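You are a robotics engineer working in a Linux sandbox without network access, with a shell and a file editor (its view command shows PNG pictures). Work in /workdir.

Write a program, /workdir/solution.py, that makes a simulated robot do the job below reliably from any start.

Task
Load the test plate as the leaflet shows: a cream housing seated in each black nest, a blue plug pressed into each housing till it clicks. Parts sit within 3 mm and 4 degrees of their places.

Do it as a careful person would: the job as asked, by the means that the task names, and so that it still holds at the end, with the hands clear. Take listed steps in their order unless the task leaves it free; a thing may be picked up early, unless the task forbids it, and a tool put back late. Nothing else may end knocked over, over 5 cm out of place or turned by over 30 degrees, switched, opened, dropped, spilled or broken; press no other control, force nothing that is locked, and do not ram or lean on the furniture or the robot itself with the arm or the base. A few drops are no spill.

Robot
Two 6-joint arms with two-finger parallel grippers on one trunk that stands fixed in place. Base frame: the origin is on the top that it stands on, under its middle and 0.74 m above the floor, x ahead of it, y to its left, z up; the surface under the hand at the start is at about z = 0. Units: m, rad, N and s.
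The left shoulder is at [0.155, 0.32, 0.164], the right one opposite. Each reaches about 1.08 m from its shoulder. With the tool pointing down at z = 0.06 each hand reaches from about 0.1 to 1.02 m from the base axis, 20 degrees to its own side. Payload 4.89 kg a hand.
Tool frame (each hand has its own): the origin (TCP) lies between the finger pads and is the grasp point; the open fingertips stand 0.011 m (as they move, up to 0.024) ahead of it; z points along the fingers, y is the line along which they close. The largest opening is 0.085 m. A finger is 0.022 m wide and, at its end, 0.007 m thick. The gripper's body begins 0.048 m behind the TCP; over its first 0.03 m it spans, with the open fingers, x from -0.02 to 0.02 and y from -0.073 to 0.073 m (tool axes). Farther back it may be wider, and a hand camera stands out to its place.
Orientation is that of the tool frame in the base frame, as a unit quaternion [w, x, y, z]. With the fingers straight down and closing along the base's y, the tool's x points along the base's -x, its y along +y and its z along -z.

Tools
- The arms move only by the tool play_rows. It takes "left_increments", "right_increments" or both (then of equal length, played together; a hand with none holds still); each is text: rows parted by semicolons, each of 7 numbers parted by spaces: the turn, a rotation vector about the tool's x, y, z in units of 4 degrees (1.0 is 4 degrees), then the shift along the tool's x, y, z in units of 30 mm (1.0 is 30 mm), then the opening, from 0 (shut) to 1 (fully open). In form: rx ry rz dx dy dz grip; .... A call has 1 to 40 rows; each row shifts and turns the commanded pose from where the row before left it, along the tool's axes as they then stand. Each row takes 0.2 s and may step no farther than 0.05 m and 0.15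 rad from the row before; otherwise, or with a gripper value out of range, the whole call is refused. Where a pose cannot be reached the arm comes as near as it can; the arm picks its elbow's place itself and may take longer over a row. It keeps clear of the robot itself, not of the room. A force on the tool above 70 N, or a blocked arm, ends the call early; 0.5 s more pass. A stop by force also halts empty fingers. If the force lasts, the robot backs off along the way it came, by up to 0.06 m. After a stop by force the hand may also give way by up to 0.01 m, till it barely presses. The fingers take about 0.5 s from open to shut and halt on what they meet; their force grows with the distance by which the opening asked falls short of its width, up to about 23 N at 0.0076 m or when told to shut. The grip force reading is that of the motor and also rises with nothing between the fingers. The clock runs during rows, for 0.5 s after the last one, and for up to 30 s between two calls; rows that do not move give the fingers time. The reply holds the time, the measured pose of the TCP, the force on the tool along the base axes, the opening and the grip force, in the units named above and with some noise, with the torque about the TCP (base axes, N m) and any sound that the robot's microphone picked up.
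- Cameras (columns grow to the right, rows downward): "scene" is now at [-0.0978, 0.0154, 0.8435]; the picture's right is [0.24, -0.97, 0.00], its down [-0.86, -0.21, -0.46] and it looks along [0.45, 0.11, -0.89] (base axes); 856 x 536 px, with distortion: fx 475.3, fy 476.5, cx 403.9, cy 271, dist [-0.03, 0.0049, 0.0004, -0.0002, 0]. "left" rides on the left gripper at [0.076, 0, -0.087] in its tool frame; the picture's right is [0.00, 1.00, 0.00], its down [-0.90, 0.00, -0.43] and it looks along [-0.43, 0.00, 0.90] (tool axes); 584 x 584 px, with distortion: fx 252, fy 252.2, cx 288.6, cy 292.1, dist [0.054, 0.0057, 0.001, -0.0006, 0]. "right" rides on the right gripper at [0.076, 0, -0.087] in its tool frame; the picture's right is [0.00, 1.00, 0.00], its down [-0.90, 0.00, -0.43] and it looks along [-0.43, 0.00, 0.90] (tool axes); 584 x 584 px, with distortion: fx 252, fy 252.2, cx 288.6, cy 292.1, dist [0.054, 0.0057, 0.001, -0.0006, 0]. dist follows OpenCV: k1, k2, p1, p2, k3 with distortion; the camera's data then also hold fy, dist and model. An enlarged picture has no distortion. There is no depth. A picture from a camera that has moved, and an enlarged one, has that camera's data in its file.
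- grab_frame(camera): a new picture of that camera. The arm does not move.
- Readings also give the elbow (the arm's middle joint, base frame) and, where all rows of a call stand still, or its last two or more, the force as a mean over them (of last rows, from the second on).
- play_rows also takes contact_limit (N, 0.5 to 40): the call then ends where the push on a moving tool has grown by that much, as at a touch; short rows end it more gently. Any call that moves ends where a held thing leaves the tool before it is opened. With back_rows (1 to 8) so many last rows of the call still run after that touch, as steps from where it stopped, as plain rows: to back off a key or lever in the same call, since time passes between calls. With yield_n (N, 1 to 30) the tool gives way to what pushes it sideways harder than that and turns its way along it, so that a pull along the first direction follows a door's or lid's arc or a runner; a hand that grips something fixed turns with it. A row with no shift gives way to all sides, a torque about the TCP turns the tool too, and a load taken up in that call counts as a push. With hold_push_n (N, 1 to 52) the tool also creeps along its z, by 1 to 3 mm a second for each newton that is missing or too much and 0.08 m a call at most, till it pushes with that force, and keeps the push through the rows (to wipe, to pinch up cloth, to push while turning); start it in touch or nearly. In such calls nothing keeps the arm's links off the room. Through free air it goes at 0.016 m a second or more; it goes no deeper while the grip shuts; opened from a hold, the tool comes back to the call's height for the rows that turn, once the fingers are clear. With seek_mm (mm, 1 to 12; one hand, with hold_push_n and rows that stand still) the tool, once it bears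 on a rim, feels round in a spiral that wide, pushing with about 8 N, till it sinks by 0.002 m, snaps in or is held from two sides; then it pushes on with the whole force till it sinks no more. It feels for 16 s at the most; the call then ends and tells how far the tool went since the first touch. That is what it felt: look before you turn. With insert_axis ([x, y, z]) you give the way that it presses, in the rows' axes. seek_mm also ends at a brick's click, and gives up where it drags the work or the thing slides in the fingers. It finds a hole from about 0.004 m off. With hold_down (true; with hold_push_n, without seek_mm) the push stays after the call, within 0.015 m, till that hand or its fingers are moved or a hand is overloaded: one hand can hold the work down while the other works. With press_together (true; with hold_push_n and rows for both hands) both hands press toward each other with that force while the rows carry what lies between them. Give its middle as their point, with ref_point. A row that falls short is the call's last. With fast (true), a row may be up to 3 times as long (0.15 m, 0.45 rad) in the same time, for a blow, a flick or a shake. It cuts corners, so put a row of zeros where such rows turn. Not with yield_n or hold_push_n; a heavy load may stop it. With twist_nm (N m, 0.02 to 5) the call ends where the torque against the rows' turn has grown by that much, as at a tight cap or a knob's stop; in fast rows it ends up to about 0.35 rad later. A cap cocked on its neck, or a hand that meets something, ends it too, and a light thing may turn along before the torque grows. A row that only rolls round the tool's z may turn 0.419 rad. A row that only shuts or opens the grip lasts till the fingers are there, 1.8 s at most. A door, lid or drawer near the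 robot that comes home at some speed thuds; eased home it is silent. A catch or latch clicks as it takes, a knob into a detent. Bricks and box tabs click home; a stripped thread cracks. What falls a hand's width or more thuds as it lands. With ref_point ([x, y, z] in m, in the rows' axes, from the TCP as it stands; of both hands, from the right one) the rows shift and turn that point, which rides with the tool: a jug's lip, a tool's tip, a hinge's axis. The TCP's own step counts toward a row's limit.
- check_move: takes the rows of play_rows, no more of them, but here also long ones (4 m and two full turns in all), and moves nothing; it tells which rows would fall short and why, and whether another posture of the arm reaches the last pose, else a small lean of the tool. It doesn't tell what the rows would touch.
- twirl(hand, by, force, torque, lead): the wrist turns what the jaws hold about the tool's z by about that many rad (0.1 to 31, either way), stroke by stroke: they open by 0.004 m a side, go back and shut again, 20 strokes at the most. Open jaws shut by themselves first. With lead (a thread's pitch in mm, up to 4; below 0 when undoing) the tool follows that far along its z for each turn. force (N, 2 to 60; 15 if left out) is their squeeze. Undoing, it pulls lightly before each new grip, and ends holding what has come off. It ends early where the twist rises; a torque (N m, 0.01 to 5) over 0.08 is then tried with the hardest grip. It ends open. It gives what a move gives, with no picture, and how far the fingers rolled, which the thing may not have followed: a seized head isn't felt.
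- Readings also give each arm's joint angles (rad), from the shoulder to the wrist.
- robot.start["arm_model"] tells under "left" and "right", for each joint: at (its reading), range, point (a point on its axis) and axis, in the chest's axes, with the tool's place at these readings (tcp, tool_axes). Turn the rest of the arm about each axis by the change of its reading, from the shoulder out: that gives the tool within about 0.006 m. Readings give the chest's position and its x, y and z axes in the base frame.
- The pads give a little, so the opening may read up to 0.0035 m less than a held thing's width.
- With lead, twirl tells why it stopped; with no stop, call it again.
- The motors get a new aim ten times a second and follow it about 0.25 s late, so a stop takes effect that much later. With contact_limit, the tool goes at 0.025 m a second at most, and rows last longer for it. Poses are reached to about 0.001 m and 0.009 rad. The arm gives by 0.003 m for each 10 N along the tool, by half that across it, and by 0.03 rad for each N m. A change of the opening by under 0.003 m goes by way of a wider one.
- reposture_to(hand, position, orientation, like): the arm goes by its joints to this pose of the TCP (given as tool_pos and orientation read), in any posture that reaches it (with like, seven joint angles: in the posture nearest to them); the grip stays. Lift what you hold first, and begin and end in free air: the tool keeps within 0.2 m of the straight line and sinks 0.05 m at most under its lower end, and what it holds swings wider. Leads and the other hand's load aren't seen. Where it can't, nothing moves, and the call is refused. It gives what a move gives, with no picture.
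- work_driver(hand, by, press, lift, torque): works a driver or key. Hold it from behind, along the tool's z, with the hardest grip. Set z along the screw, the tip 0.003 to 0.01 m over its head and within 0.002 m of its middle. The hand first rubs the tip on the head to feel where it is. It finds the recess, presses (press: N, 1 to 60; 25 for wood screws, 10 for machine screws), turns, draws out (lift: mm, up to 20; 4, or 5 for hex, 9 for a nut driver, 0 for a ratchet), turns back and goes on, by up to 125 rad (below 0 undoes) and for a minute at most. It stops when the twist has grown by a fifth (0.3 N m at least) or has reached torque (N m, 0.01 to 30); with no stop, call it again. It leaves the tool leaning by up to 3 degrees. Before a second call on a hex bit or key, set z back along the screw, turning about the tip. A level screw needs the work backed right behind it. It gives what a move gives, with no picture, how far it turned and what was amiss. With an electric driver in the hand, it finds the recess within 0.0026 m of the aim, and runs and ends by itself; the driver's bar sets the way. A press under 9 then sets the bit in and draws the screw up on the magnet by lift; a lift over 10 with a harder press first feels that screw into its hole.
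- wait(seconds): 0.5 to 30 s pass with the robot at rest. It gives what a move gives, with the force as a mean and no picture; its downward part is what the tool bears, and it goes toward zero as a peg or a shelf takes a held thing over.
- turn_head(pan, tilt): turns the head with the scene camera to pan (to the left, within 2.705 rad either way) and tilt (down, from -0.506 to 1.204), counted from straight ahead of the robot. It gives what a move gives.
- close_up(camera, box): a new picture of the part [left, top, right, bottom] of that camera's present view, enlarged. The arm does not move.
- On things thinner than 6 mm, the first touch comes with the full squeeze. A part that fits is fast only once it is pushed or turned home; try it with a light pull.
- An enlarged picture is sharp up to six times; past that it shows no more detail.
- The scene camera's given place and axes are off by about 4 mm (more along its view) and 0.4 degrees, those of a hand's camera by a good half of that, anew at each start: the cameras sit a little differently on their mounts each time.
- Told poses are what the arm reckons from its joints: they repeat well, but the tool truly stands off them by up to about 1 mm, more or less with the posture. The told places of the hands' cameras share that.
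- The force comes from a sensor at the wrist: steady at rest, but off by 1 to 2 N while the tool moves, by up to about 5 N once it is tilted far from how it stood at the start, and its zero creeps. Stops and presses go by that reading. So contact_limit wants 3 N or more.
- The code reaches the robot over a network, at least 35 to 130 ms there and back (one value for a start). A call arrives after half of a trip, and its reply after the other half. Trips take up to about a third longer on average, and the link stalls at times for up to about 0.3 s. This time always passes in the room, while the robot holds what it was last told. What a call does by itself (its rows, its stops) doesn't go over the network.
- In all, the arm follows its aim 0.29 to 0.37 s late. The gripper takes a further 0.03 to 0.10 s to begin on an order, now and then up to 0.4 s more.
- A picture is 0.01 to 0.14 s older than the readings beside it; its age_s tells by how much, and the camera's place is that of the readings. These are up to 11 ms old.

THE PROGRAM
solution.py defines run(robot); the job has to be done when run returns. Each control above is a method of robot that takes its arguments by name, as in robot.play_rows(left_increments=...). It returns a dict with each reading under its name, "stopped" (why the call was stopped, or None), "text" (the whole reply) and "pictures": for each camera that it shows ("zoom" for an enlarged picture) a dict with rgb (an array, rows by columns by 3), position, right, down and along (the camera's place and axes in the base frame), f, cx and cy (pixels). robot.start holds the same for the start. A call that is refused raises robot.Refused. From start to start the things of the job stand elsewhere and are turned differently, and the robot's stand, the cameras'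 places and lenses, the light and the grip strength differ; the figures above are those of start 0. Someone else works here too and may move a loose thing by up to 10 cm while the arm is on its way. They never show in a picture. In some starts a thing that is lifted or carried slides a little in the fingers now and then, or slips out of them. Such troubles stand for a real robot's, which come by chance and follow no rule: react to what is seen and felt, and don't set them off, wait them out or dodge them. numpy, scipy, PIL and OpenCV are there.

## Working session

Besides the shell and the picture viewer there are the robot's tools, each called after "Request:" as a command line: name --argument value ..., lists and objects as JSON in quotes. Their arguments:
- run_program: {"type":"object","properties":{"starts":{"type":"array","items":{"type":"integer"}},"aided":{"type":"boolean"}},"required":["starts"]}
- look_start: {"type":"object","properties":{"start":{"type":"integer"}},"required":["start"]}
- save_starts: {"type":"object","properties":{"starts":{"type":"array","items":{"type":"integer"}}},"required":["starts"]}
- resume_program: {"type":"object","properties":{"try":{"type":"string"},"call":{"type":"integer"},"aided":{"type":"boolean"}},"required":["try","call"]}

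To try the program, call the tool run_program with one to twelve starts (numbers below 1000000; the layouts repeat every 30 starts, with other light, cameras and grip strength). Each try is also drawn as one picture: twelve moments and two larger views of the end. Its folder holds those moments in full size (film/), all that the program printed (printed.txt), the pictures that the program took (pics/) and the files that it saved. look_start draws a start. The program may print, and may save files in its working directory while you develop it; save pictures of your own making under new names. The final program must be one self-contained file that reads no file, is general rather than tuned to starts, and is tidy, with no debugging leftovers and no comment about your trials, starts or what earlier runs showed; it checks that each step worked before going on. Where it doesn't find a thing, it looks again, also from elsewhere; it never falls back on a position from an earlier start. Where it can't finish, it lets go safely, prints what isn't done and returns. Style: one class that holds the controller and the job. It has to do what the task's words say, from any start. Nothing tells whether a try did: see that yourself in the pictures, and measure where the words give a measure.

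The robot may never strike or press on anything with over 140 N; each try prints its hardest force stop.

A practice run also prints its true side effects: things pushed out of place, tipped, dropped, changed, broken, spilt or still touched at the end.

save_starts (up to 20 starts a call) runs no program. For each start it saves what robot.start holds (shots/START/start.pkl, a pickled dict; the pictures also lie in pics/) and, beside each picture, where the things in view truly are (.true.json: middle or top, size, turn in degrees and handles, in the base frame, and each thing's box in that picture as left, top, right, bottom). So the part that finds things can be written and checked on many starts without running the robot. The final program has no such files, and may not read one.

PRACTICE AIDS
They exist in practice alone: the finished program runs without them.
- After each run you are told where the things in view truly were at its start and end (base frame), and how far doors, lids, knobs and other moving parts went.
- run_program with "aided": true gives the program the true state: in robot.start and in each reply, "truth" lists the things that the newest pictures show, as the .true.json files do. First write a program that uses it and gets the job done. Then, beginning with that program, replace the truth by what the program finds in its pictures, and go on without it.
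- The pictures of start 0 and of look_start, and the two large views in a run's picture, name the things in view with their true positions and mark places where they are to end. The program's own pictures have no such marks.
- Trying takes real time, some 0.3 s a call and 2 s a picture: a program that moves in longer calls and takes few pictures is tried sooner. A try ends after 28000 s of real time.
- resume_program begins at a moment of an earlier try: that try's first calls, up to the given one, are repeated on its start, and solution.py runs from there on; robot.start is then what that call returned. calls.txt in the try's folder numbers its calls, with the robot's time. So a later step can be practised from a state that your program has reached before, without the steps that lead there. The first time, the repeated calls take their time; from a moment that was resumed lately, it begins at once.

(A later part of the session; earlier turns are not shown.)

```bash
cd /workdir/dev && cat p9_job.py
```

```text
# ---------------------------------------------------------------- the job

UNSEEN_ROOM = [solid([[(0.4, -2, 0), (2, 2, 0.28)], [(0.66, -2, 0), (2, 2, 2)], [(-2, -2, 0), (2, -0.59, 2)]])]
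LEVELS = (0, 0.012, 0.031, 0.062, 0.093)
TOUCH = 6
ROUGH = 6 * MM
LEAST_WORTH = 0.18
GOOD_WORTH = 0.4
AWKWARD = 2.4
NO_WAY = 5.0


class PlateLoader:
    """Finds the plate and the parts, seats three housings and presses a plug into each."""

    def __init__(self, robot):
        self.robot, self.reading = robot, robot.start
        self.random = np.random.default_rng(0)
        self.grip = {hand: 1.0 for hand in SIDE}
        self.mats, self.mounts = {}, {}
        self.fixtures = UNSEEN_ROOM
        self.scenery = []
        self.plate = self.bare = self.allowed = self.last_seen = None
        self.parts = []
        self.held = None
        self.spare = 0.0
        self.surveyed = self.clicked = False

    # ------------------------------------------------------------ moving

    def tool(self, hand):
        w, x, y, z = self.reading[hand + "_orientation"]
        return pose(Rotation.from_quat([x, y, z, w]).as_matrix(), self.reading[hand + "_tool_pos"])

    def joints(self, hand):
        return np.clip(solve(hand, self.tool(hand))[0], JOINT_LOW + 0.001, JOINT_HIGH - 0.001)

    def postures(self):
        return {hand: self.joints(hand) for hand in SIDE}

    def opening(self, hand):
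        return self.reading[hand + "_opening"]

    def play(self, hand, poses, **guards):
        """Takes the tool through the poses. False if a touch that the guards ask for ends the move."""
        for first in range(0, len(poses), 39):
            stretch = np.array([self.tool(hand), *poses[first:first + 39], poses[:first + 39][-1]])
            steps = inverse(stretch[:-1]) @ stretch[1:]
            rows = np.c_[rotation_of(steps) / (4 * DEGREE), steps[:, :3, 3] / 0.03, [self.grip[hand]] * len(steps)]
            text = "; ".join(" ".join(f"{value:.5f}" for value in row) for row in rows)
            self.reading = self.robot.play_rows(**{hand + "_increments": text}, **guards)
            stopped = self.reading["stopped"]
            self.clicked |= "snap" in self.reading["text"]
            self.check_hold()
            if stopped and (not guards or "its limit" in stopped or "blocked" in stopped):
                raise RuntimeError(stopped)
            if stopped:
                return False
        return True

    def check_hold(self):
        held, stopped = self.held, self.reading["stopped"] or ""
        if held and (self.opening(held.hand) < held.width - 8 * MM or "left the tool" in stopped):
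            self.held, held.part.pose = None, self.tool(held.hand) @ held.pose
            self.lose(held.part)
            raise RuntimeError(f"the {held.part.kind.name} has slipped out")

    def line(self, hand, goal, step=0.02, **guards):
        return self.play(hand, straight(self.tool(hand), goal, step), **guards)

    def set_grip(self, hand, opening):
        if self.grip[hand] != opening / WIDEST:
            self.grip[hand] = opening / WIDEST
            self.play(hand, [self.tool(hand)])

    def room(self, *without):
        """All that an arm must keep off, apart from the bench and the other arm."""
        without += (self.held.part,) if self.held else ()
        return TRUNK + self.fixtures + obstacles_of(
            [part for part in self.parts if all(part is not other for other in without)])

    def other_arm(self, hand, balls):
        """The other arm as obstacles, with less room round it where this one stands that close already."""
        other = OTHER[hand]
        gap = clearance(hand, self.joints(hand), balls, arm_rods(other, self.joints(other), self.spare))[0]
        return arm_rods(other, self.joints(other), self.spare + np.clip(gap - 5 * MM, -0.06, 0))

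    def travel(self, hand, goal):
        """Takes the arm to a posture by a free way; a part is carried low and gently."""
        balls = gripper_balls(self.opening(hand))
        loaded = self.held and self.held.hand == hand
        if loaded:
            balls = np.vstack([balls, carried(self.held.part.kind.balls, self.held.pose)])
        obstacles = self.room() + [floor(0.025)] + self.other_arm(hand, balls)
        way = route(hand, self.joints(hand), goal, lambda joints: clearance(hand, joints, balls, obstacles),
                    12 if loaded else -1.5, self.random)
        if way is None:
            raise RuntimeError(f"no free way for the {hand} arm")
        step, poses = 0.025 if loaded else 0.04, []
        for start, end in zip(way, way[1:]):
            fine = forward(hand, [start, *sweep(start, end, 0.004)])[0]
            distance, angle = apart(fine[:-1], fine[1:])
            run = np.cumsum(np.maximum(distance / step, angle / 0.13))
            marks = np.searchsorted(run, np.linspace(0, run[-1], int(run[-1]) + 2)[1:-1])
            poses += [*fine[marks + 1], fine[-1], fine[-1]]
        self.play(hand, poses)
        if apart(self.tool(hand), poses[-1])[0] > 0.015:
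            self.spare = min(self.spare + 0.01, 0.03)
            raise RuntimeError(f"the {hand} arm fell short")

    def stands_in(self, hand, posture):
        return np.abs(self.joints(hand) - posture).max() < 0.03

    def park(self, hand, posture):
        if not self.stands_in(hand, posture):
            self.travel(hand, posture)

    def make_way(self, hand, postures):
        """Parks the other arm; where this hand's arm hinders that, it rises first."""
        other = OTHER[hand]
        try:
            self.park(other, postures[other])
        except RuntimeError:
            self.park(hand, hanging(hand, self.joints(hand)[0], 0.27, 0.62))
            self.park(other, postures[other])

    def back_off(self, hand, distance):
        """Draws the open hand back along its own axis, as far as it is free to."""
        poses = straight(self.tool(hand), self.tool(hand) @ shift(z=-distance), 0.015)
        balls = gripper_balls(self.opening(hand))
        gaps = clearance(hand, solve(hand, poses), balls, TRUNK + self.fixtures + self.other_arm(hand, balls))
        count = np.argmax(np.r_[gaps, -1] < min(gaps[0], 0) - MM)
        self.play(hand, poses[:count])

    # ------------------------------------------------------------ looking

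    def view_of(self, camera, picture):
        """A picture as a view without the robot, unless that is far behind a held part.

        A hand's camera is placed by the sight of its own fingers.
        """
        view = make_view(picture, self.mats.get(camera, MAT))
        if camera in SIDE:
            tool = self.tool(camera)
            mount = self.mounts.setdefault(camera, Record(eye=place(inverse(tool), view.eye), agreement=0.6))
            if mount.agreement < 0.78 and self.opening(camera) > WIDEST - MM:
                self.mounts[camera] = max(mount, find_mount(view, tool), key=lambda mount: mount.agreement)
            view.eye = place(tool, self.mounts[camera].eye)
        solids = [points for hand in SIDE for points in robot_solids(hand, self.tool(hand), self.opening(hand))]
        return masked(view, [points for points in solids if not self.held or length(points - view.eye).min() < 0.16])

    def look(self, camera):
        self.reading = self.robot.wait(seconds=0.5)
        picture = self.robot.grab_frame(camera=camera)["pictures"][camera]
        mat = mat_colour(picture["rgb"])
        if mat is not None:
            self.mats[camera] = mat
        return self.view_of(camera, picture)

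    def zoom(self, camera, view, points):
        """An enlarged view of some points in the camera's present view."""
        pixels, _ = project(view, points)
        box = np.clip([pixels.min(0) - 12, pixels.max(0) + 12], 0, view.clear.shape[::-1])
        reply = self.robot.close_up(camera=camera, box=box.astype(int).ravel().tolist())
        return self.view_of(camera, reply["pictures"]["zoom"])

    def cost_with_glare(self, plan):
        """A hand whose camera burns the picture out sees the housings badly, so the other is preferred."""
        return plan.cost + 5 * max(self.mats.get(plan.hand, MAT)[2] - 5.05, 0)

    def face(self, point, eyes=()):
        """Brings a hand's camera near a point, away from earlier eyes. Gives that hand, or None."""
        looks = plan_looks(point, eyes, self.room() + [floor(0.06)], self.postures(), self.random)
        if not looks:
            return None
        look = min(looks, key=self.cost_with_glare)
        self.make_way(look.hand, look.postures)
        self.set_grip(look.hand, WIDEST)
        self.travel(look.hand, look.postures[look.hand])
        return look.hand

    def look_at(self, point, eyes=()):
        """A list with the view of a point from near, or an empty one where no camera gets there."""
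        camera = self.face(point, eyes)
        return [self.look(camera)] if camera else []

    def things(self, without=None):
        """All that is known to show in the pictures, as convex solids with their colours."""
        return self.scenery + [(points, part.kind.colour) for part in self.parts if part is not without
                               for points in solids_of(part.kind.model, part.pose)]

    def clear_for(self, view, part, colour="none"):
        """The view without all that stands before a part, and without the other things of a colour."""
        return uncovered(among(view, self.things(part)), middle_of(part), colour)

    def glance(self, hand, *postures):
        """A list with the view from the first of the postures that the arm gets to, or an empty one."""
        for posture in postures:
            with suppress(RuntimeError):
                self.travel(hand, posture)
                return [self.look(hand)]
        return []

    def look_round(self):
        """First views of the bench. The left shoulder keeps still: it is low enough to hit a housing."""
        for hand in SIDE:
            self.line(hand, shift(z=max(0.4 - self.tool(hand)[2, 3], 0)) @ self.tool(hand), 0.04)
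        self.park("right", hanging("right", 0, 0.3, 0.62))
        swing = self.joints("left")[0]
        views = self.glance("left", hanging("left", swing, 0.4, 0.42, 2.9))
        views += self.glance("left", hanging("left", swing, 0.27, 0.62, -QUARTER))
        views.append(self.look("scene"))
        self.park("left", hanging("left", swing, 0.27, 0.62))
        for T in (shift(0.4, 0, 0.42) @ turn(z=2.6), shift(0.27, 0.1, 0.33)):
            views += self.glance("right", *solve("right", [shift(y=-y) @ T @ DOWN for y in (0, 0.05, 0.1, 0.2)]))
        return views

    def map_bench(self, views):
        """Finds the plate, the leaflet and the bare mat. True if the plate shows clearly."""
        self.plate, agreement = find_plate(views)
        leaflet, _ = find_leaflet(views, self.plate)
        mat = np.max([colour_on(BENCH, view, "mat")[0] for view in views], 0) > 0.8
        mat = ndimage.binary_opening(mat, np.ones((3, 3))) & (BENCH[..., 1] > self.plate[1, 3] - 0.42)
        if not mat.any():
            return False
        low, high = np.percentile(BENCH[mat], [0.2, 99.8], axis=0)
        self.allowed = ((BENCH > low - 0.01) & (BENCH < high + 0.01)).all(2)
        self.bare = mat & (BENCH[..., 1] > self.plate[1, 3] - 0.34)
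        self.fixtures = fixtures_of(self.plate, leaflet, max(high[0] - 0.02, self.plate[0, 3] + 0.3))
        self.scenery = [(solids_of(BOARD, leaflet)[0], "cream blue")]
        self.scenery += [(upright, "") for upright in solids_of(PLATE, self.plate)[4::4]]
        self.last_seen = self.plate[:3, 3]
        return agreement > 0.4

    def missing(self):
        return [kind for kind in (HOUSINGS, PLUGS) if sum(part.kind is kind for part in self.parts) < 3]

    def is_over_plate(self, spot):
        x, y, _ = place(inverse(self.plate), spot)
        return -0.15 < x < 0.09 and abs(y) < 0.19

    def levels_at(self, spot):
        """The heights on which a part may lie near a spot: the bench, the plate, a nest or a seated housing."""
        piled = any(part.nest is not None and length((middle_of(part) - spot)[:2]) < 0.09 for part in self.parts)
        return LEVELS[:5 if piled else 3 if self.is_over_plate(spot) else 1]

    def unknown_spots(self, kind, views):
        """Where the views show a kind's colour that no known thing accounts for, the clearest first."""
        views = [masked(view, [points for points, _ in self.things()]) for view in views]
        spots = [(spot, score) for level in LEVELS for spot, score in likely_spots(kind, views, self.allowed, level)
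                 if level in self.levels_at(spot)]
        return sorted(spots, key=lambda pair: -pair[1])

    def find_parts(self, views, puzzles=None):
        """Adds the parts that the views show and that aren't known yet.

        With a list of puzzles, a part may lie any way up; the list gathers the spots tried for that.
        """
        for kind in self.missing():
            tried = []
            while kind in self.missing() and len(tried) < (8 if puzzles is None else 3):
                spot, score = next((pair for pair in self.unknown_spots(kind, views)
                                    if not count_near(pair[0], tried, 0.8 * kind.reach + 0.01)), (None, 0))
                if spot is None:
                    break
                tried.append(spot)
                views, levels = [among(view, self.things()) for view in views], self.levels_at(spot)
                found = identify(kind, kind.rests, spot, levels, views, kind.reach, UP if puzzles is None else None)
                puzzling = found[1] < GOOD_WORTH and score > 0.45
                if puzzling and puzzles is not None and count_near(spot, puzzles, 0.07) < 3:
                    puzzles.append(spot)
                    found = better(found, identify(kind, kind.tumbles, spot, levels, views, kind.reach))
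                balls = carried(kind.balls, found[0])
                others = obstacles_of([part for part in self.parts if kind is PLUGS or part.kind is kind])
                if found[1] > LEAST_WORTH and room_gaps(balls[:, :3], 0.3 * balls[:, 3], others).min() > 0:
                    self.parts.append(new_part(kind, found[0], ROUGH))

    def survey(self):
        """Maps the bench and finds the parts; the plate is then measured from near."""
        views = self.look_round()
        self.map_bench(views)
        self.find_parts(views)
        for _ in range(3):
            views += self.look_at(place(self.plate, (0.03, 0, 0.03)))
            self.surveyed = self.map_bench(views)
            if self.surveyed:
                return
        raise RuntimeError("the plate can't be made out")

    def search_parts(self):
        """Looks over the bench, outward from where a part was last seen, till all six are known."""
        if self.last_seen is None:
            return
        spots = [self.plate[:3, 3] + (x, y, 0) for x in (-0.27, -0.05, 0.14) for y in (-0.3, -0.1, 0.1, 0.3)]
        views, puzzles = [], []
< truncated lines 296-493 >
...ng_down, self.plan_clearing):
            for part in sorted(hindered, key=lambda part: part.handled):
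                move = plan(part)
                if move:
                    return move
            if self.look_over(hindered):
                return self.choose_move()
        return best

    # ------------------------------------------------------------ handling

    def hover_over(self, move):
        part, hand, grasps = move.part, move.hand, move.part.kind.grasps
        self.make_way(hand, move.postures)
        self.set_grip(hand, grasps.opening[move.first])
        self.travel(hand, solve(hand, part.pose @ grasps.tool[move.first] @ shift(z=-part.kind.hover))[0])

    def approach(self, move):
        """Brings the open hand over the part and measures it; gives the move for where it truly lies."""
        part, hand, grasps = move.part, move.hand, move.part.kind.grasps
        for _ in range(4):
            self.hover_over(move)
            expected = part.pose
            self.find_again(part, hand)
            moves = plan_moves(part, [move.goal], self.room(part), self.postures(), [hand], move.first)
            if not moves or (move.nest is None and apart(part.pose, expected)[1] > 0.5):
                break
            moves[0].nest, move = move.nest, moves[0]
            hover = part.pose @ grasps.tool[move.first] @ shift(z=-part.kind.hover)
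            distance, angle = apart(self.tool(hand), hover)
            if distance < 0.02 and angle < 0.2 and self.stands_in(OTHER[hand], move.postures[OTHER[hand]]):
                self.set_grip(hand, grasps.opening[move.first])
                self.line(hand, hover)
                return move
        raise RuntimeError(f"the {part.kind.name} can't be taken as planned")

    def take_hold(self, move):
        """Goes down to the part, grips it and checks the grip by its width."""
        part, hand, grasps = move.part, move.hand, move.part.kind.grasps
        grasp = part.pose @ grasps.tool[move.first]
        free = self.line(hand, grasp, 0.01, contact_limit=TOUCH)
        if apart(self.tool(hand), grasp)[0] > 5 * MM:
            raise RuntimeError(f"the hand doesn't get down to the {part.kind.name}")
        if not free:
            self.line(hand, self.tool(hand) @ shift(z=-2 * MM))
        self.set_grip(hand, 0)
        if abs(self.opening(hand) + MM - grasps.width[move.first]) > 0.07 * grasps.width[move.first] + 2 * MM:
            raise RuntimeError(f"the {part.kind.name} isn't held as it should be")

    def pick(self, move):
        part, hand, grasps = move.part, move.hand, move.part.kind.grasps
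        self.take_hold(move)
        self.held = Record(hand=hand, part=part, pose=inverse(grasps.tool[move.second]), width=self.opening(hand),
                           opening=grasps.opening[move.first], origin=self.tool(hand), lift=move.lift)
        raised = shift(z=0.025) @ part.pose @ grasps.tool[move.first]
        self.play(hand, straight(self.tool(hand), raised, 0.01) + straight(raised, move.lift, 0.015))

    def measure_held(self, view, needed=True):
        """Measures how the part sits in the fingers; it can slide and tip between the pads."""
        held, kind, tool = self.held, self.held.part.kind, self.tool(self.held.hand)
        held.part.pose = start = tool @ held.pose
        T, agreement = fit_in_hand(kind, start, self.clear_for(view, held.part), tool)
        if agreement > 0.5:
            held.part.pose = spun_like(T, start) if kind is PLUGS else T
            held.pose = inverse(tool) @ held.part.pose
        elif needed:
            raise RuntimeError(f"the {kind.name} can't be made out in the hand")

    def measure_plate(self, view):
        """Measures the plate anew, so that the arm's small error is the same for part and nest."""
        view = masked(view, [points for part in self.parts for points in solids_of(part.kind.model, part.pose)])
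        T, agreement = fit(PLATE, self.plate, [view], LEVEL, (6, 4, 3, 2, 2, 1.5))
        if agreement < 0.3 or apart(T, self.plate)[0] > 8 * MM:
            raise RuntimeError("the plate can't be made out")
        self.plate = T
        self.fixtures[0] = solid(PLATE.boxes, T)

    def bring(self, T, step, **guards):
        """Moves the held part straight to a pose."""
        return self.line(self.held.hand, T @ inverse(self.held.pose), step, **guards)

    def ease(self, T):
        """Moves the held part to a pose through what should be free air; at a touch it goes back."""
        outset = self.tool(self.held.hand)
        if not self.bring(T, 0.01, contact_limit=TOUCH):
            self.line(self.held.hand, outset, 0.01)
            raise RuntimeError(f"the {self.held.part.kind.name} has met something")

    def height_over(self, T):
        return (self.tool(self.held.hand) @ self.held.pose)[2, 3] - T[2, 3]

    def seat_housing(self, nest, view):
        """Lowers the housing till it touches; if it stands high, it is measured again and tried a little aside."""
        hand = self.held.hand
        self.measure_held(view)
        self.measure_plate(view)
        seat = self.place_of(HOUSINGS, nest)
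        self.ease(shift(z=0.04) @ seat @ shift(x=4 * MM))
        for x, y in ((0, 0), (-1, 0), (-1, 1.4), (-1, -1.4), (1, 0), (-2, 0)):
            aim = seat @ shift(x * MM, y * MM)
            self.ease(shift(z=0.016) @ aim)
            self.bring(shift(z=-5 * MM) @ aim, 0.003, contact_limit=TOUCH)
            if self.height_over(seat) < 2.5 * MM:
                return
            self.line(hand, shift(z=0.01) @ self.tool(hand))
            self.measure_held(self.look(hand))
        raise RuntimeError("the housing doesn't go into its nest")

    def press_plug(self, nest, view):
        """Lines the plug up with the housing's port and presses till it clicks, feeling round if it doesn't."""
        hand, plug, housing = self.held.hand, self.held.part, self.home(HOUSINGS, nest)
        plug.pose = self.tool(hand) @ self.held.pose
        if not self.is_in_place(housing, view):
            raise RuntimeError("the housing has left its place")
        points = np.vstack([place(T, 1.5 * PLUG.points) for T in (plug.pose, housing.pose @ PORT)])
        close = self.zoom(hand, view, points)
        self.measure_held(close)
        housing.pose, _ = fit(HOUSING, housing.pose, [self.clear_for(close, housing, HOUSINGS.colour)],
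                              (1e-4, 1e-4, 0.003, 0.002, 0.002, 1e-5), (2, 1.5, 1, 1))
        port = spun_like(housing.pose @ PORT, plug.pose)
        self.ease(shift(z=0.03) @ port)
        self.ease(shift(z=0.013) @ port)
        self.clicked = False
        self.bring(shift(z=-8 * MM) @ port, 0.002, contact_limit=16)
        if not self.clicked:
            axis = (self.tool(hand)[:3, :3].T @ -port[:3, 2]).round(4).tolist()
            self.play(hand, [self.tool(hand)] * 8, hold_push_n=20, seek_mm=4, insert_axis=axis)
        if not self.clicked:
            raise RuntimeError("the plug hasn't clicked")
        plug.clicked = True

    def measure_placed(self, part, view):
        """Measures a part that sits about in its place. Gives that place, and how well the edges agree."""
        self.measure_plate(view)
        aim = self.plate @ SEATS[part.nest] if part.kind is HOUSINGS else self.place_of(PLUGS, part.nest)
        plain = self.clear_for(view, part, part.kind.colour)
        starts = [aim @ shift(x * MM, y * MM) @ turn(z=yaw * DEGREE)
                  for x, y, yaw in block((0,), (0, -3, 3), (0, -4, 4)) + block((-2.5, 2.5), (0,), (0,))]
        part.pose, agreement = best_of(fit(part.kind.model, T, [plain], SEATED, FINE) for T in starts)
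        return aim, agreement

    def is_in_place(self, part, view):
        """Measures a part against its place. It counts as loose again if it is off, or fits much better elsewhere."""
        kind, plain = part.kind, self.clear_for(view, part, part.kind.colour)
        aim, agreement = self.measure_placed(part, view)
        distance, angle = apart(part.pose, aim)
        off = distance > kind.leeway or (kind is HOUSINGS and angle > 5 * DEGREE)
        if kind is HOUSINGS and agreement < 0.48:
            rival, _ = refit(kind, aim, [among(view, self.things(part))])
            rival, its_agreement = polish(HOUSING, rival, plain, LOOSE, aim)
            distance, angle = apart(rival @ shift(*HOUSING.middle), aim @ shift(*HOUSING.middle))
            off |= its_agreement > 1.25 * agreement and (distance > 8 * MM or angle > 9 * DEGREE)
        if off or agreement < 0.2 or colour_shares(kind, part.pose, plain)[0] < kind.cover:
            part.nest, part.margin = None, ROUGH
        return part.nest is not None

    def let_go(self):
        held, self.held = self.held, None
        held.part.pose, held.part.margin, held.part.slack = self.tool(held.hand) @ held.pose, MM, 0.0
        held.part.handled += 1
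        self.set_grip(held.hand, held.opening)
        self.back_off(held.hand, held.part.kind.hover)

    def put(self, move):
        """Carries the held part to its nest or its new stand, lets go and looks whether it stays there."""
        part, hand = move.part, move.hand
        self.travel(hand, solve(hand, move.hover)[0])
        view = self.look(hand)
        if move.nest is None:
            self.measure_held(view, needed=False)
            goal = spun_like(move.goal, part.pose) if part.kind is PLUGS else move.goal
            self.ease(shift(z=0.012) @ goal)
            self.bring(shift(z=-6 * MM) @ goal, 0.003, contact_limit=4)
        elif part.kind is HOUSINGS:
            self.seat_housing(move.nest, view)
        else:
            self.press_plug(move.nest, view)
        self.let_go()
        part.nest, part.doubts = move.nest, dict.fromkeys(SIDE, 0.0)
        if move.nest is None:
            self.find_again(part, hand)
        elif not self.is_in_place(part, self.look(hand)):
            raise RuntimeError(f"the {part.kind.name} hasn't stayed in its place")

    def square_up(self, move):
        """Looks at a loaded nest from above; a housing that has shifted in it is led back by its plug."""
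        plug, hand, housing = move.part, move.hand, self.home(HOUSINGS, move.part.nest)
        self.hover_over(move)
        for _ in range(3):
            seat, agreement = self.measure_placed(housing, self.look(hand))
            distance, angle = apart(housing.pose, seat)
            if agreement < 0.25 or (distance < 1.4 * MM and angle < 1.5 * DEGREE):
                return
            plug.pose = spun_like(housing.pose @ PORT, plug.pose)
            self.take_hold(move)
            self.line(hand, seat @ inverse(housing.pose) @ self.tool(hand), 0.002, contact_limit=TOUCH)
            self.set_grip(hand, PLUGS.grasps.opening[move.first])
            self.back_off(hand, PLUGS.hover)

    def distrust(self, move):
        """Makes a failed grasp and those like it dearer."""
        tools = move.part.kind.grasps.tool
        distance, angle = apart(tools, tools[move.first])
        move.part.doubts[move.hand] += 0.5 * ramp(angle + 20 * distance, 0.9, 0) + 0.2 * self.random.random(len(tools))

    def recover(self, hand):
        """After a setback: a part still held goes back to where it was, and the hand comes clear."""
        if self.held:
            if apart(self.tool(hand), self.held.origin)[0] > 0.03:
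                self.line(hand, shift(z=0.025) @ self.tool(hand), 0.01, contact_limit=TOUCH)
                self.travel(hand, solve(hand, self.held.lift)[0])
                self.line(hand, shift(z=0.025) @ self.held.origin)
            self.line(hand, shift(z=-3 * MM) @ self.held.origin, 0.004, contact_limit=4)
            self.let_go()
            return
        self.set_grip(hand, min(max(self.opening(hand) + 0.025, self.grip[hand] * WIDEST), WIDEST))
        if self.tool(hand)[2, 3] < 0.24:
            self.back_off(hand, 0.24 - self.tool(hand)[2, 3])

    def next_move(self):
        """The next move, or None where there is none even after closer looks and further searches."""
        for _ in range(3):
            self.search_parts()
            on_plate = [part for part in self.parts if self.is_over_plate(middle_of(part))]
            self.look_over([part for part in on_plate if part.nest is None] or on_plate)
            move = self.choose_move()
            if move or not (self.look_over(self.parts) or self.missing()):
                return move
            self.last_seen = self.plate[:3, 3]
        return None

    def load(self):
        """Fills the places one by one; after a setback it tries again, rather with another grasp."""
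        for _ in range(20):
            move = None
            try:
                move = self.next_move() if self.open_places() else None
                if move is None:
                    return
                move = self.approach(move)
                self.pick(move)
                self.put(move)
            except (RuntimeError, self.robot.Refused) as setback:
                print("setback:", setback)
                if move:
                    self.distrust(move)
                    self.recover(move.hand)

    def inspect(self):
        """Checks each loaded nest once more, as pressing a plug can shift its housing."""
        for plug in filter(None, (self.home(PLUGS, nest) for nest in range(3))):
            for move in self.moves_now(plug, [plug.pose])[:1]:
                try:
                    self.square_up(move)
                except (RuntimeError, self.robot.Refused) as setback:
                    print("setback:", setback)
                    self.recover(move.hand)

    def stand_clear(self):
        """Sets down what is still held, right where it is, and raises both arms."""
        if self.held:
            self.line(self.held.hand, shift(z=-0.3) @ self.tool(self.held.hand), 0.005, contact_limit=4)
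            self.let_go()
        for hand in SIDE:
            self.park(hand, parkings(hand, self.joints(hand)[0], self.room())[0])

    def attempt(self, stage):
        """Runs a stage of the job. False if it has to be broken off."""
        try:
            stage()
        except Exception as trouble:
            print("broken off:", trouble)
            return False
        return True

    def work(self):
        """Does the job. Where it gets stuck, it stands clear, looks anew and tries with less room round the hand."""
        for _ in range(3):
            if (self.surveyed or self.attempt(self.survey)) and self.attempt(self.load):
                self.attempt(self.inspect)
            self.attempt(self.stand_clear)
            if not self.open_places():
                return
            for part in self.loose():
                part.margin, part.handled, part.slack = ROUGH, 0, 3.5 * MM
            for fixture in self.fixtures:
                fixture.radius = 0.0
        for kind, nest in self.open_places():
            print(f"not done: no {kind.name} in nest {nest + 1}")


def run(robot):
    PlateLoader(robot).work()
```

```bash
cd /workdir/dev && sed -n 290,500p p9_job.py
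```

```text
    def search_parts(self):
        """Looks over the bench, outward from where a part was last seen, till all six are known."""
        if self.last_seen is None:
            return
        spots = [self.plate[:3, 3] + (x, y, 0) for x in (-0.27, -0.05, 0.14) for y in (-0.3, -0.1, 0.1, 0.3)]
        views, puzzles = [], []
        for spot in [self.last_seen, *sorted(spots, key=lambda spot: length(spot - self.last_seen))]:
            if self.missing():
                spot = (*spot[:2], 0.08 if HOUSINGS in self.missing() else 0.02)
                views = views[-1:] or self.look_at(spot)
                views += self.look_at(spot, [view.eye for view in views])
                if views:
                    self.find_parts(views, puzzles)
        self.last_seen = None

    def lose(self, part):
        """Forgets a part, which may have fallen and may have knocked others."""
        self.parts = [other for other in self.parts if other is not part]
        self.last_seen = part.pose[:3, 3]
        for other in self.parts:
            if part.kind is HOUSINGS and length((other.pose - part.pose)[:2, 3]) < 0.2:
                other.margin = ROUGH

    def locate(self, part, view, reaches, enough):
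        """The part's pose in a view: as it was thought to lie, else any way up within the reaches."""
        kind, views, spot = part.kind, [among(view, self.things(part))], middle_of(part)
        found, levels = refit(kind, part.pose, views), self.levels_at(spot)
        for reach in reaches:
            if found[1] < enough:
                found = better(found, identify(kind, kind.rests, spot, levels, views, reach, part.pose[:3, 2]))
        if found[1] < enough / 2:
            found = better(found, identify(kind, kind.tumbles, spot, levels, views, reaches[0]))
        if found[1] < LEAST_WORTH:
            self.lose(part)
            raise RuntimeError(f"the {kind.name} isn't where it was")
        return spun_like(found[0], part.pose) if kind is PLUGS else found[0]

    def settle_plug(self, plug, view):
        """A plug's size tells its distance only roughly: slides it along the line of sight onto what it lies on."""
        if angle_between(plug.pose[:3, 2], UP) < 4 * DEGREE:
            plug.pose = spun_like(shift(*plug.pose[:3, 3]), plug.pose)
        lowest, middle = place(plug.pose, PLUG.points)[:, 2].min(), middle_of(plug)
        down = (middle - view.eye) / (view.eye - middle)[2]
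        falls = [lowest - top for top in PLATE_TOPS
                 if plate_top(place(inverse(self.plate), middle + down * (lowest - top))) == top]
        fall = min(falls, key=abs, default=0)
        plug.pose = shift(*down * (fall - MM if fall < 0.013 else 5 * MM)) @ plug.pose

    def find_again(self, part, camera):
        """Measures a part anew from near, unless it is hidden; it may have been moved or may have toppled."""
        view = self.look(camera)
        if shown_share(part.kind.model, part.pose, self.clear_for(view, part)) < 0.3:
            return
        part.pose, part.margin = self.locate(part, view, (part.kind.reach, 0.11), GOOD_WORTH), MM
        if part.kind is HOUSINGS:
            part.pose, _ = polish(HOUSING, part.pose, self.clear_for(view, part), LOOSE, part.pose)
        else:
            close = self.zoom(camera, view, place(part.pose, 2 * PLUG.points - PLUG.middle))
            part.pose = self.locate(part, close, (0.008,), 0.7)
            self.settle_plug(part, close)

    def look_over(self, parts):
        """Looks from near at the parts that are only roughly known. False if there was none."""
        rough = [part for part in parts if part.margin == ROUGH]
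        for part in rough:
            part.margin = MM
            camera = self.face(middle_of(part))
            if camera and (part.nest is None or not self.is_in_place(part, self.look(camera))):
                self.find_again(part, camera)
                self.claim(part)
        return bool(rough)

    def claim(self, part):
        """Counts a part as placed if it is found sitting in an open place; a plug must have clicked there."""
        for kind, nest in self.open_places():
            if kind is part.kind and (kind is HOUSINGS or part.clicked):
                aim = self.place_of(kind, nest)
                distance, angle = apart(spun_like(part.pose, aim) if kind is PLUGS else part.pose, aim)
                if distance < kind.leeway and angle < 5 * DEGREE:
                    part.nest = nest

    # ------------------------------------------------------------ choosing

    def loose(self, kind=None):
        return [part for part in self.parts if part.nest is None and (kind is None or part.kind is kind)]

    def home(self, kind, nest):
        return next((part for part in self.parts if part.kind is kind and part.nest == nest), None)

    def open_nests(self, kind):
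        return [nest for nest in range(3) if not self.home(kind, nest)]

    def open_places(self):
        """The places still to fill, in the leaflet's order: (kind of part, nest)."""
        return [(kind, nest) for kind in (HOUSINGS, PLUGS) for nest in self.open_nests(kind)]

    def place_of(self, kind, nest):
        housing = self.home(HOUSINGS, nest)
        seat = housing.pose if housing else self.plate @ SEATS[nest]
        return seat @ PORT if kind is PLUGS else seat

    def in_the_way(self, kind, nest):
        """The loose parts that lie where a part is to go."""
        balls = carried(kind.balls, self.place_of(kind, nest))
        return [part for part in self.loose()
                if room_gaps(balls[:, :3], balls[:, 3], obstacles_of([part])).min() < 2 * MM]

    def moves_now(self, part, goals):
        return sorted(plan_moves(part, goals, self.room(part), self.postures()), key=self.cost_with_glare)

    def cost_later(self, part, nests):
        """What it will cost to bring a part to its next place once some more nests are loaded, with room to spare."""
        waiting = [shift(z=0.01) @ self.place_of(part.kind, nest) for nest in self.open_nests(part.kind)
                   if part.kind is PLUGS or nest not in nests]
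        done = [new_part(other.kind, other.pose, 5 * MM) for other in self.parts if other.nest is not None]
        done += [new_part(HOUSINGS, self.place_of(HOUSINGS, nest), 5 * MM) for nest in nests]
        postures = self.postures()
        for hand, nest in itertools.product(SIDE, nests):
            over = solve(hand, shift(z=0.1) @ self.place_of(HOUSINGS, nest) @ DOWN)[0]
            postures[hand] = postures[hand] if np.isnan(over).any() else over
        moves = plan_moves(part, waiting[:1] if part.kind is HOUSINGS else waiting[-1:],
                           TRUNK + self.fixtures + obstacles_of(done), postures)
        return moves[0].cost if moves else NO_WAY

    def free_stands(self, part, stands):
        """Poses on bare mat, clear of all things and of the low shoulders, the nearest to the plate first."""
        spare = ndimage.distance_transform_edt(self.bare) * CELL
        spots = BENCH[::5, ::5][spare[::5, ::5] > 0.03]
        spots = spots[np.min([length((spots - shoulder_of(hand))[:, :2]) for hand in SIDE], 0) > 0.29]
        room, poses = self.room(part), [part.pose]
        for spot in spots[np.argsort(length(spots - self.plate[:3, 3]))]:
            for T in shift(*spot) @ stands:
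                balls = carried(part.kind.balls, T)
                cells = (balls[:, 1::-1] - BENCH[0, 0, 1::-1]).T / CELL
                if (all(length(T[:3, 3] - other[:3, 3]) > 0.07 or apart(T, other)[1] > 0.1 for other in poses)
                        and (ndimage.map_coordinates(spare, cells, order=0) > balls[:, 3] + 0.008).all()
                        and room_gaps(balls[:, :3], balls[:, 3], room).min() > 0.025):
                    poses.append(T)
        return poses[1:101]

    def plan_setting_down(self, part):
        """A move that stands a part where it can be taken at any time, or that leads on to a better stand."""
        kind, nests = part.kind, self.open_nests(HOUSINGS)
        upright = angle_between(part.pose[:3, 2], UP) < 0.3
        moves = self.moves_now(part, self.free_stands(part, kind.stands[0]))
        for move in moves[:25]:
            if self.cost_later(new_part(kind, move.goal), nests if kind is PLUGS else nests[:-1]) < AWKWARD - 0.6:
                return move
        if upright or moves:
            return None if upright else moves[0]
        for rank in range(1, len(kind.stands)):
            for move in self.moves_now(part, self.free_stands(part, kind.stands[rank]))[:40:2]:
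                there = new_part(kind, move.goal)
                if plan_moves(there, shift(*middle_of(there)[:2]) @ np.vstack(kind.stands[:rank]),
                              self.room(part), self.postures()):
                    return move
        return None

    def plan_clearing(self, part):
        """A move that takes away a neighbour which shuts a part in; a housing with its plug stays."""
        goals = self.free_stands(part, np.vstack(part.kind.stands))[::5]
        if self.moves_now(part, goals):
            return None
        for other in self.parts:
            near = other is not part and length(middle_of(other) - middle_of(part)) < 0.16
            movable = other.handled < 4 and (other.nest is None or not self.home(PLUGS, other.nest))
            if near and movable and plan_moves(part, goals, self.room(part, other), self.postures()):
                nest, other.nest = other.nest, None
                move = self.plan_setting_down(other)
                if move:
                    return move
                other.nest = nest
        return None

    def next_housing(self, nests):
        """The best move that fills the first of the nests, and the parts that hinder it or would be shut in."""
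        blocking = self.in_the_way(HOUSINGS, nests[0])
        moves = [move for part in self.loose(HOUSINGS) if all(other is part for other in blocking)
                 for move in self.moves_now(part, [self.place_of(HOUSINGS, nests[0])])[:1]]
        if not moves:
            return None, blocking or self.loose(HOUSINGS)
        later = {id(part): self.cost_later(part, nests if part.kind is PLUGS else nests[:1]) for part in self.loose()}
        best = min(moves, key=lambda move: move.cost - later[id(move.part)])
        best.nest = nests[0]
        return best, [part for part in self.loose() if part is not best.part and later[id(part)] > AWKWARD]

    def next_plug(self, nests):
        """The hardest move of the best sharing out of the plugs among the nests, and the plugs left without one."""
        plugs, moves = self.loose(PLUGS), {}
        costs = np.full((len(nests), len(plugs)), NO_WAY)
        for (row, nest), (column, plug) in itertools.product(enumerate(nests), enumerate(plugs)):
            if all(other is plug for other in self.in_the_way(PLUGS, nest)):
                for move in self.moves_now(plug, [self.place_of(PLUGS, nest)])[:1]:
                    moves[row, column], costs[row, column], move.nest = move, min(move.cost, NO_WAY - 1), nest
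        chosen = [moves[pair] for pair in zip(*linear_sum_assignment(costs)) if pair in moves]
        return (max(chosen, key=lambda move: move.cost, default=None),
                [plug for plug in plugs if all(move.part is not plug for move in chosen)])

    def choose_move(self):
        """The next move: it fills the next place, unless a loose part has to be brought to a better stand first."""
        nests = self.open_nests(HOUSINGS)
        best, hindered = self.next_housing(nests) if nests else self.next_plug(self.open_nests(PLUGS))
        hindered = [part for part in hindered if part.handled < (3 if best else 7)]
        for plan in (self.plan_setting_down, self.plan_clearing):
            for part in sorted(hindered, key=lambda part: part.handled):
                move = plan(part)
                if move:
                    return move
            if self.look_over(hindered):
                return self.choose_move()
        return best
```

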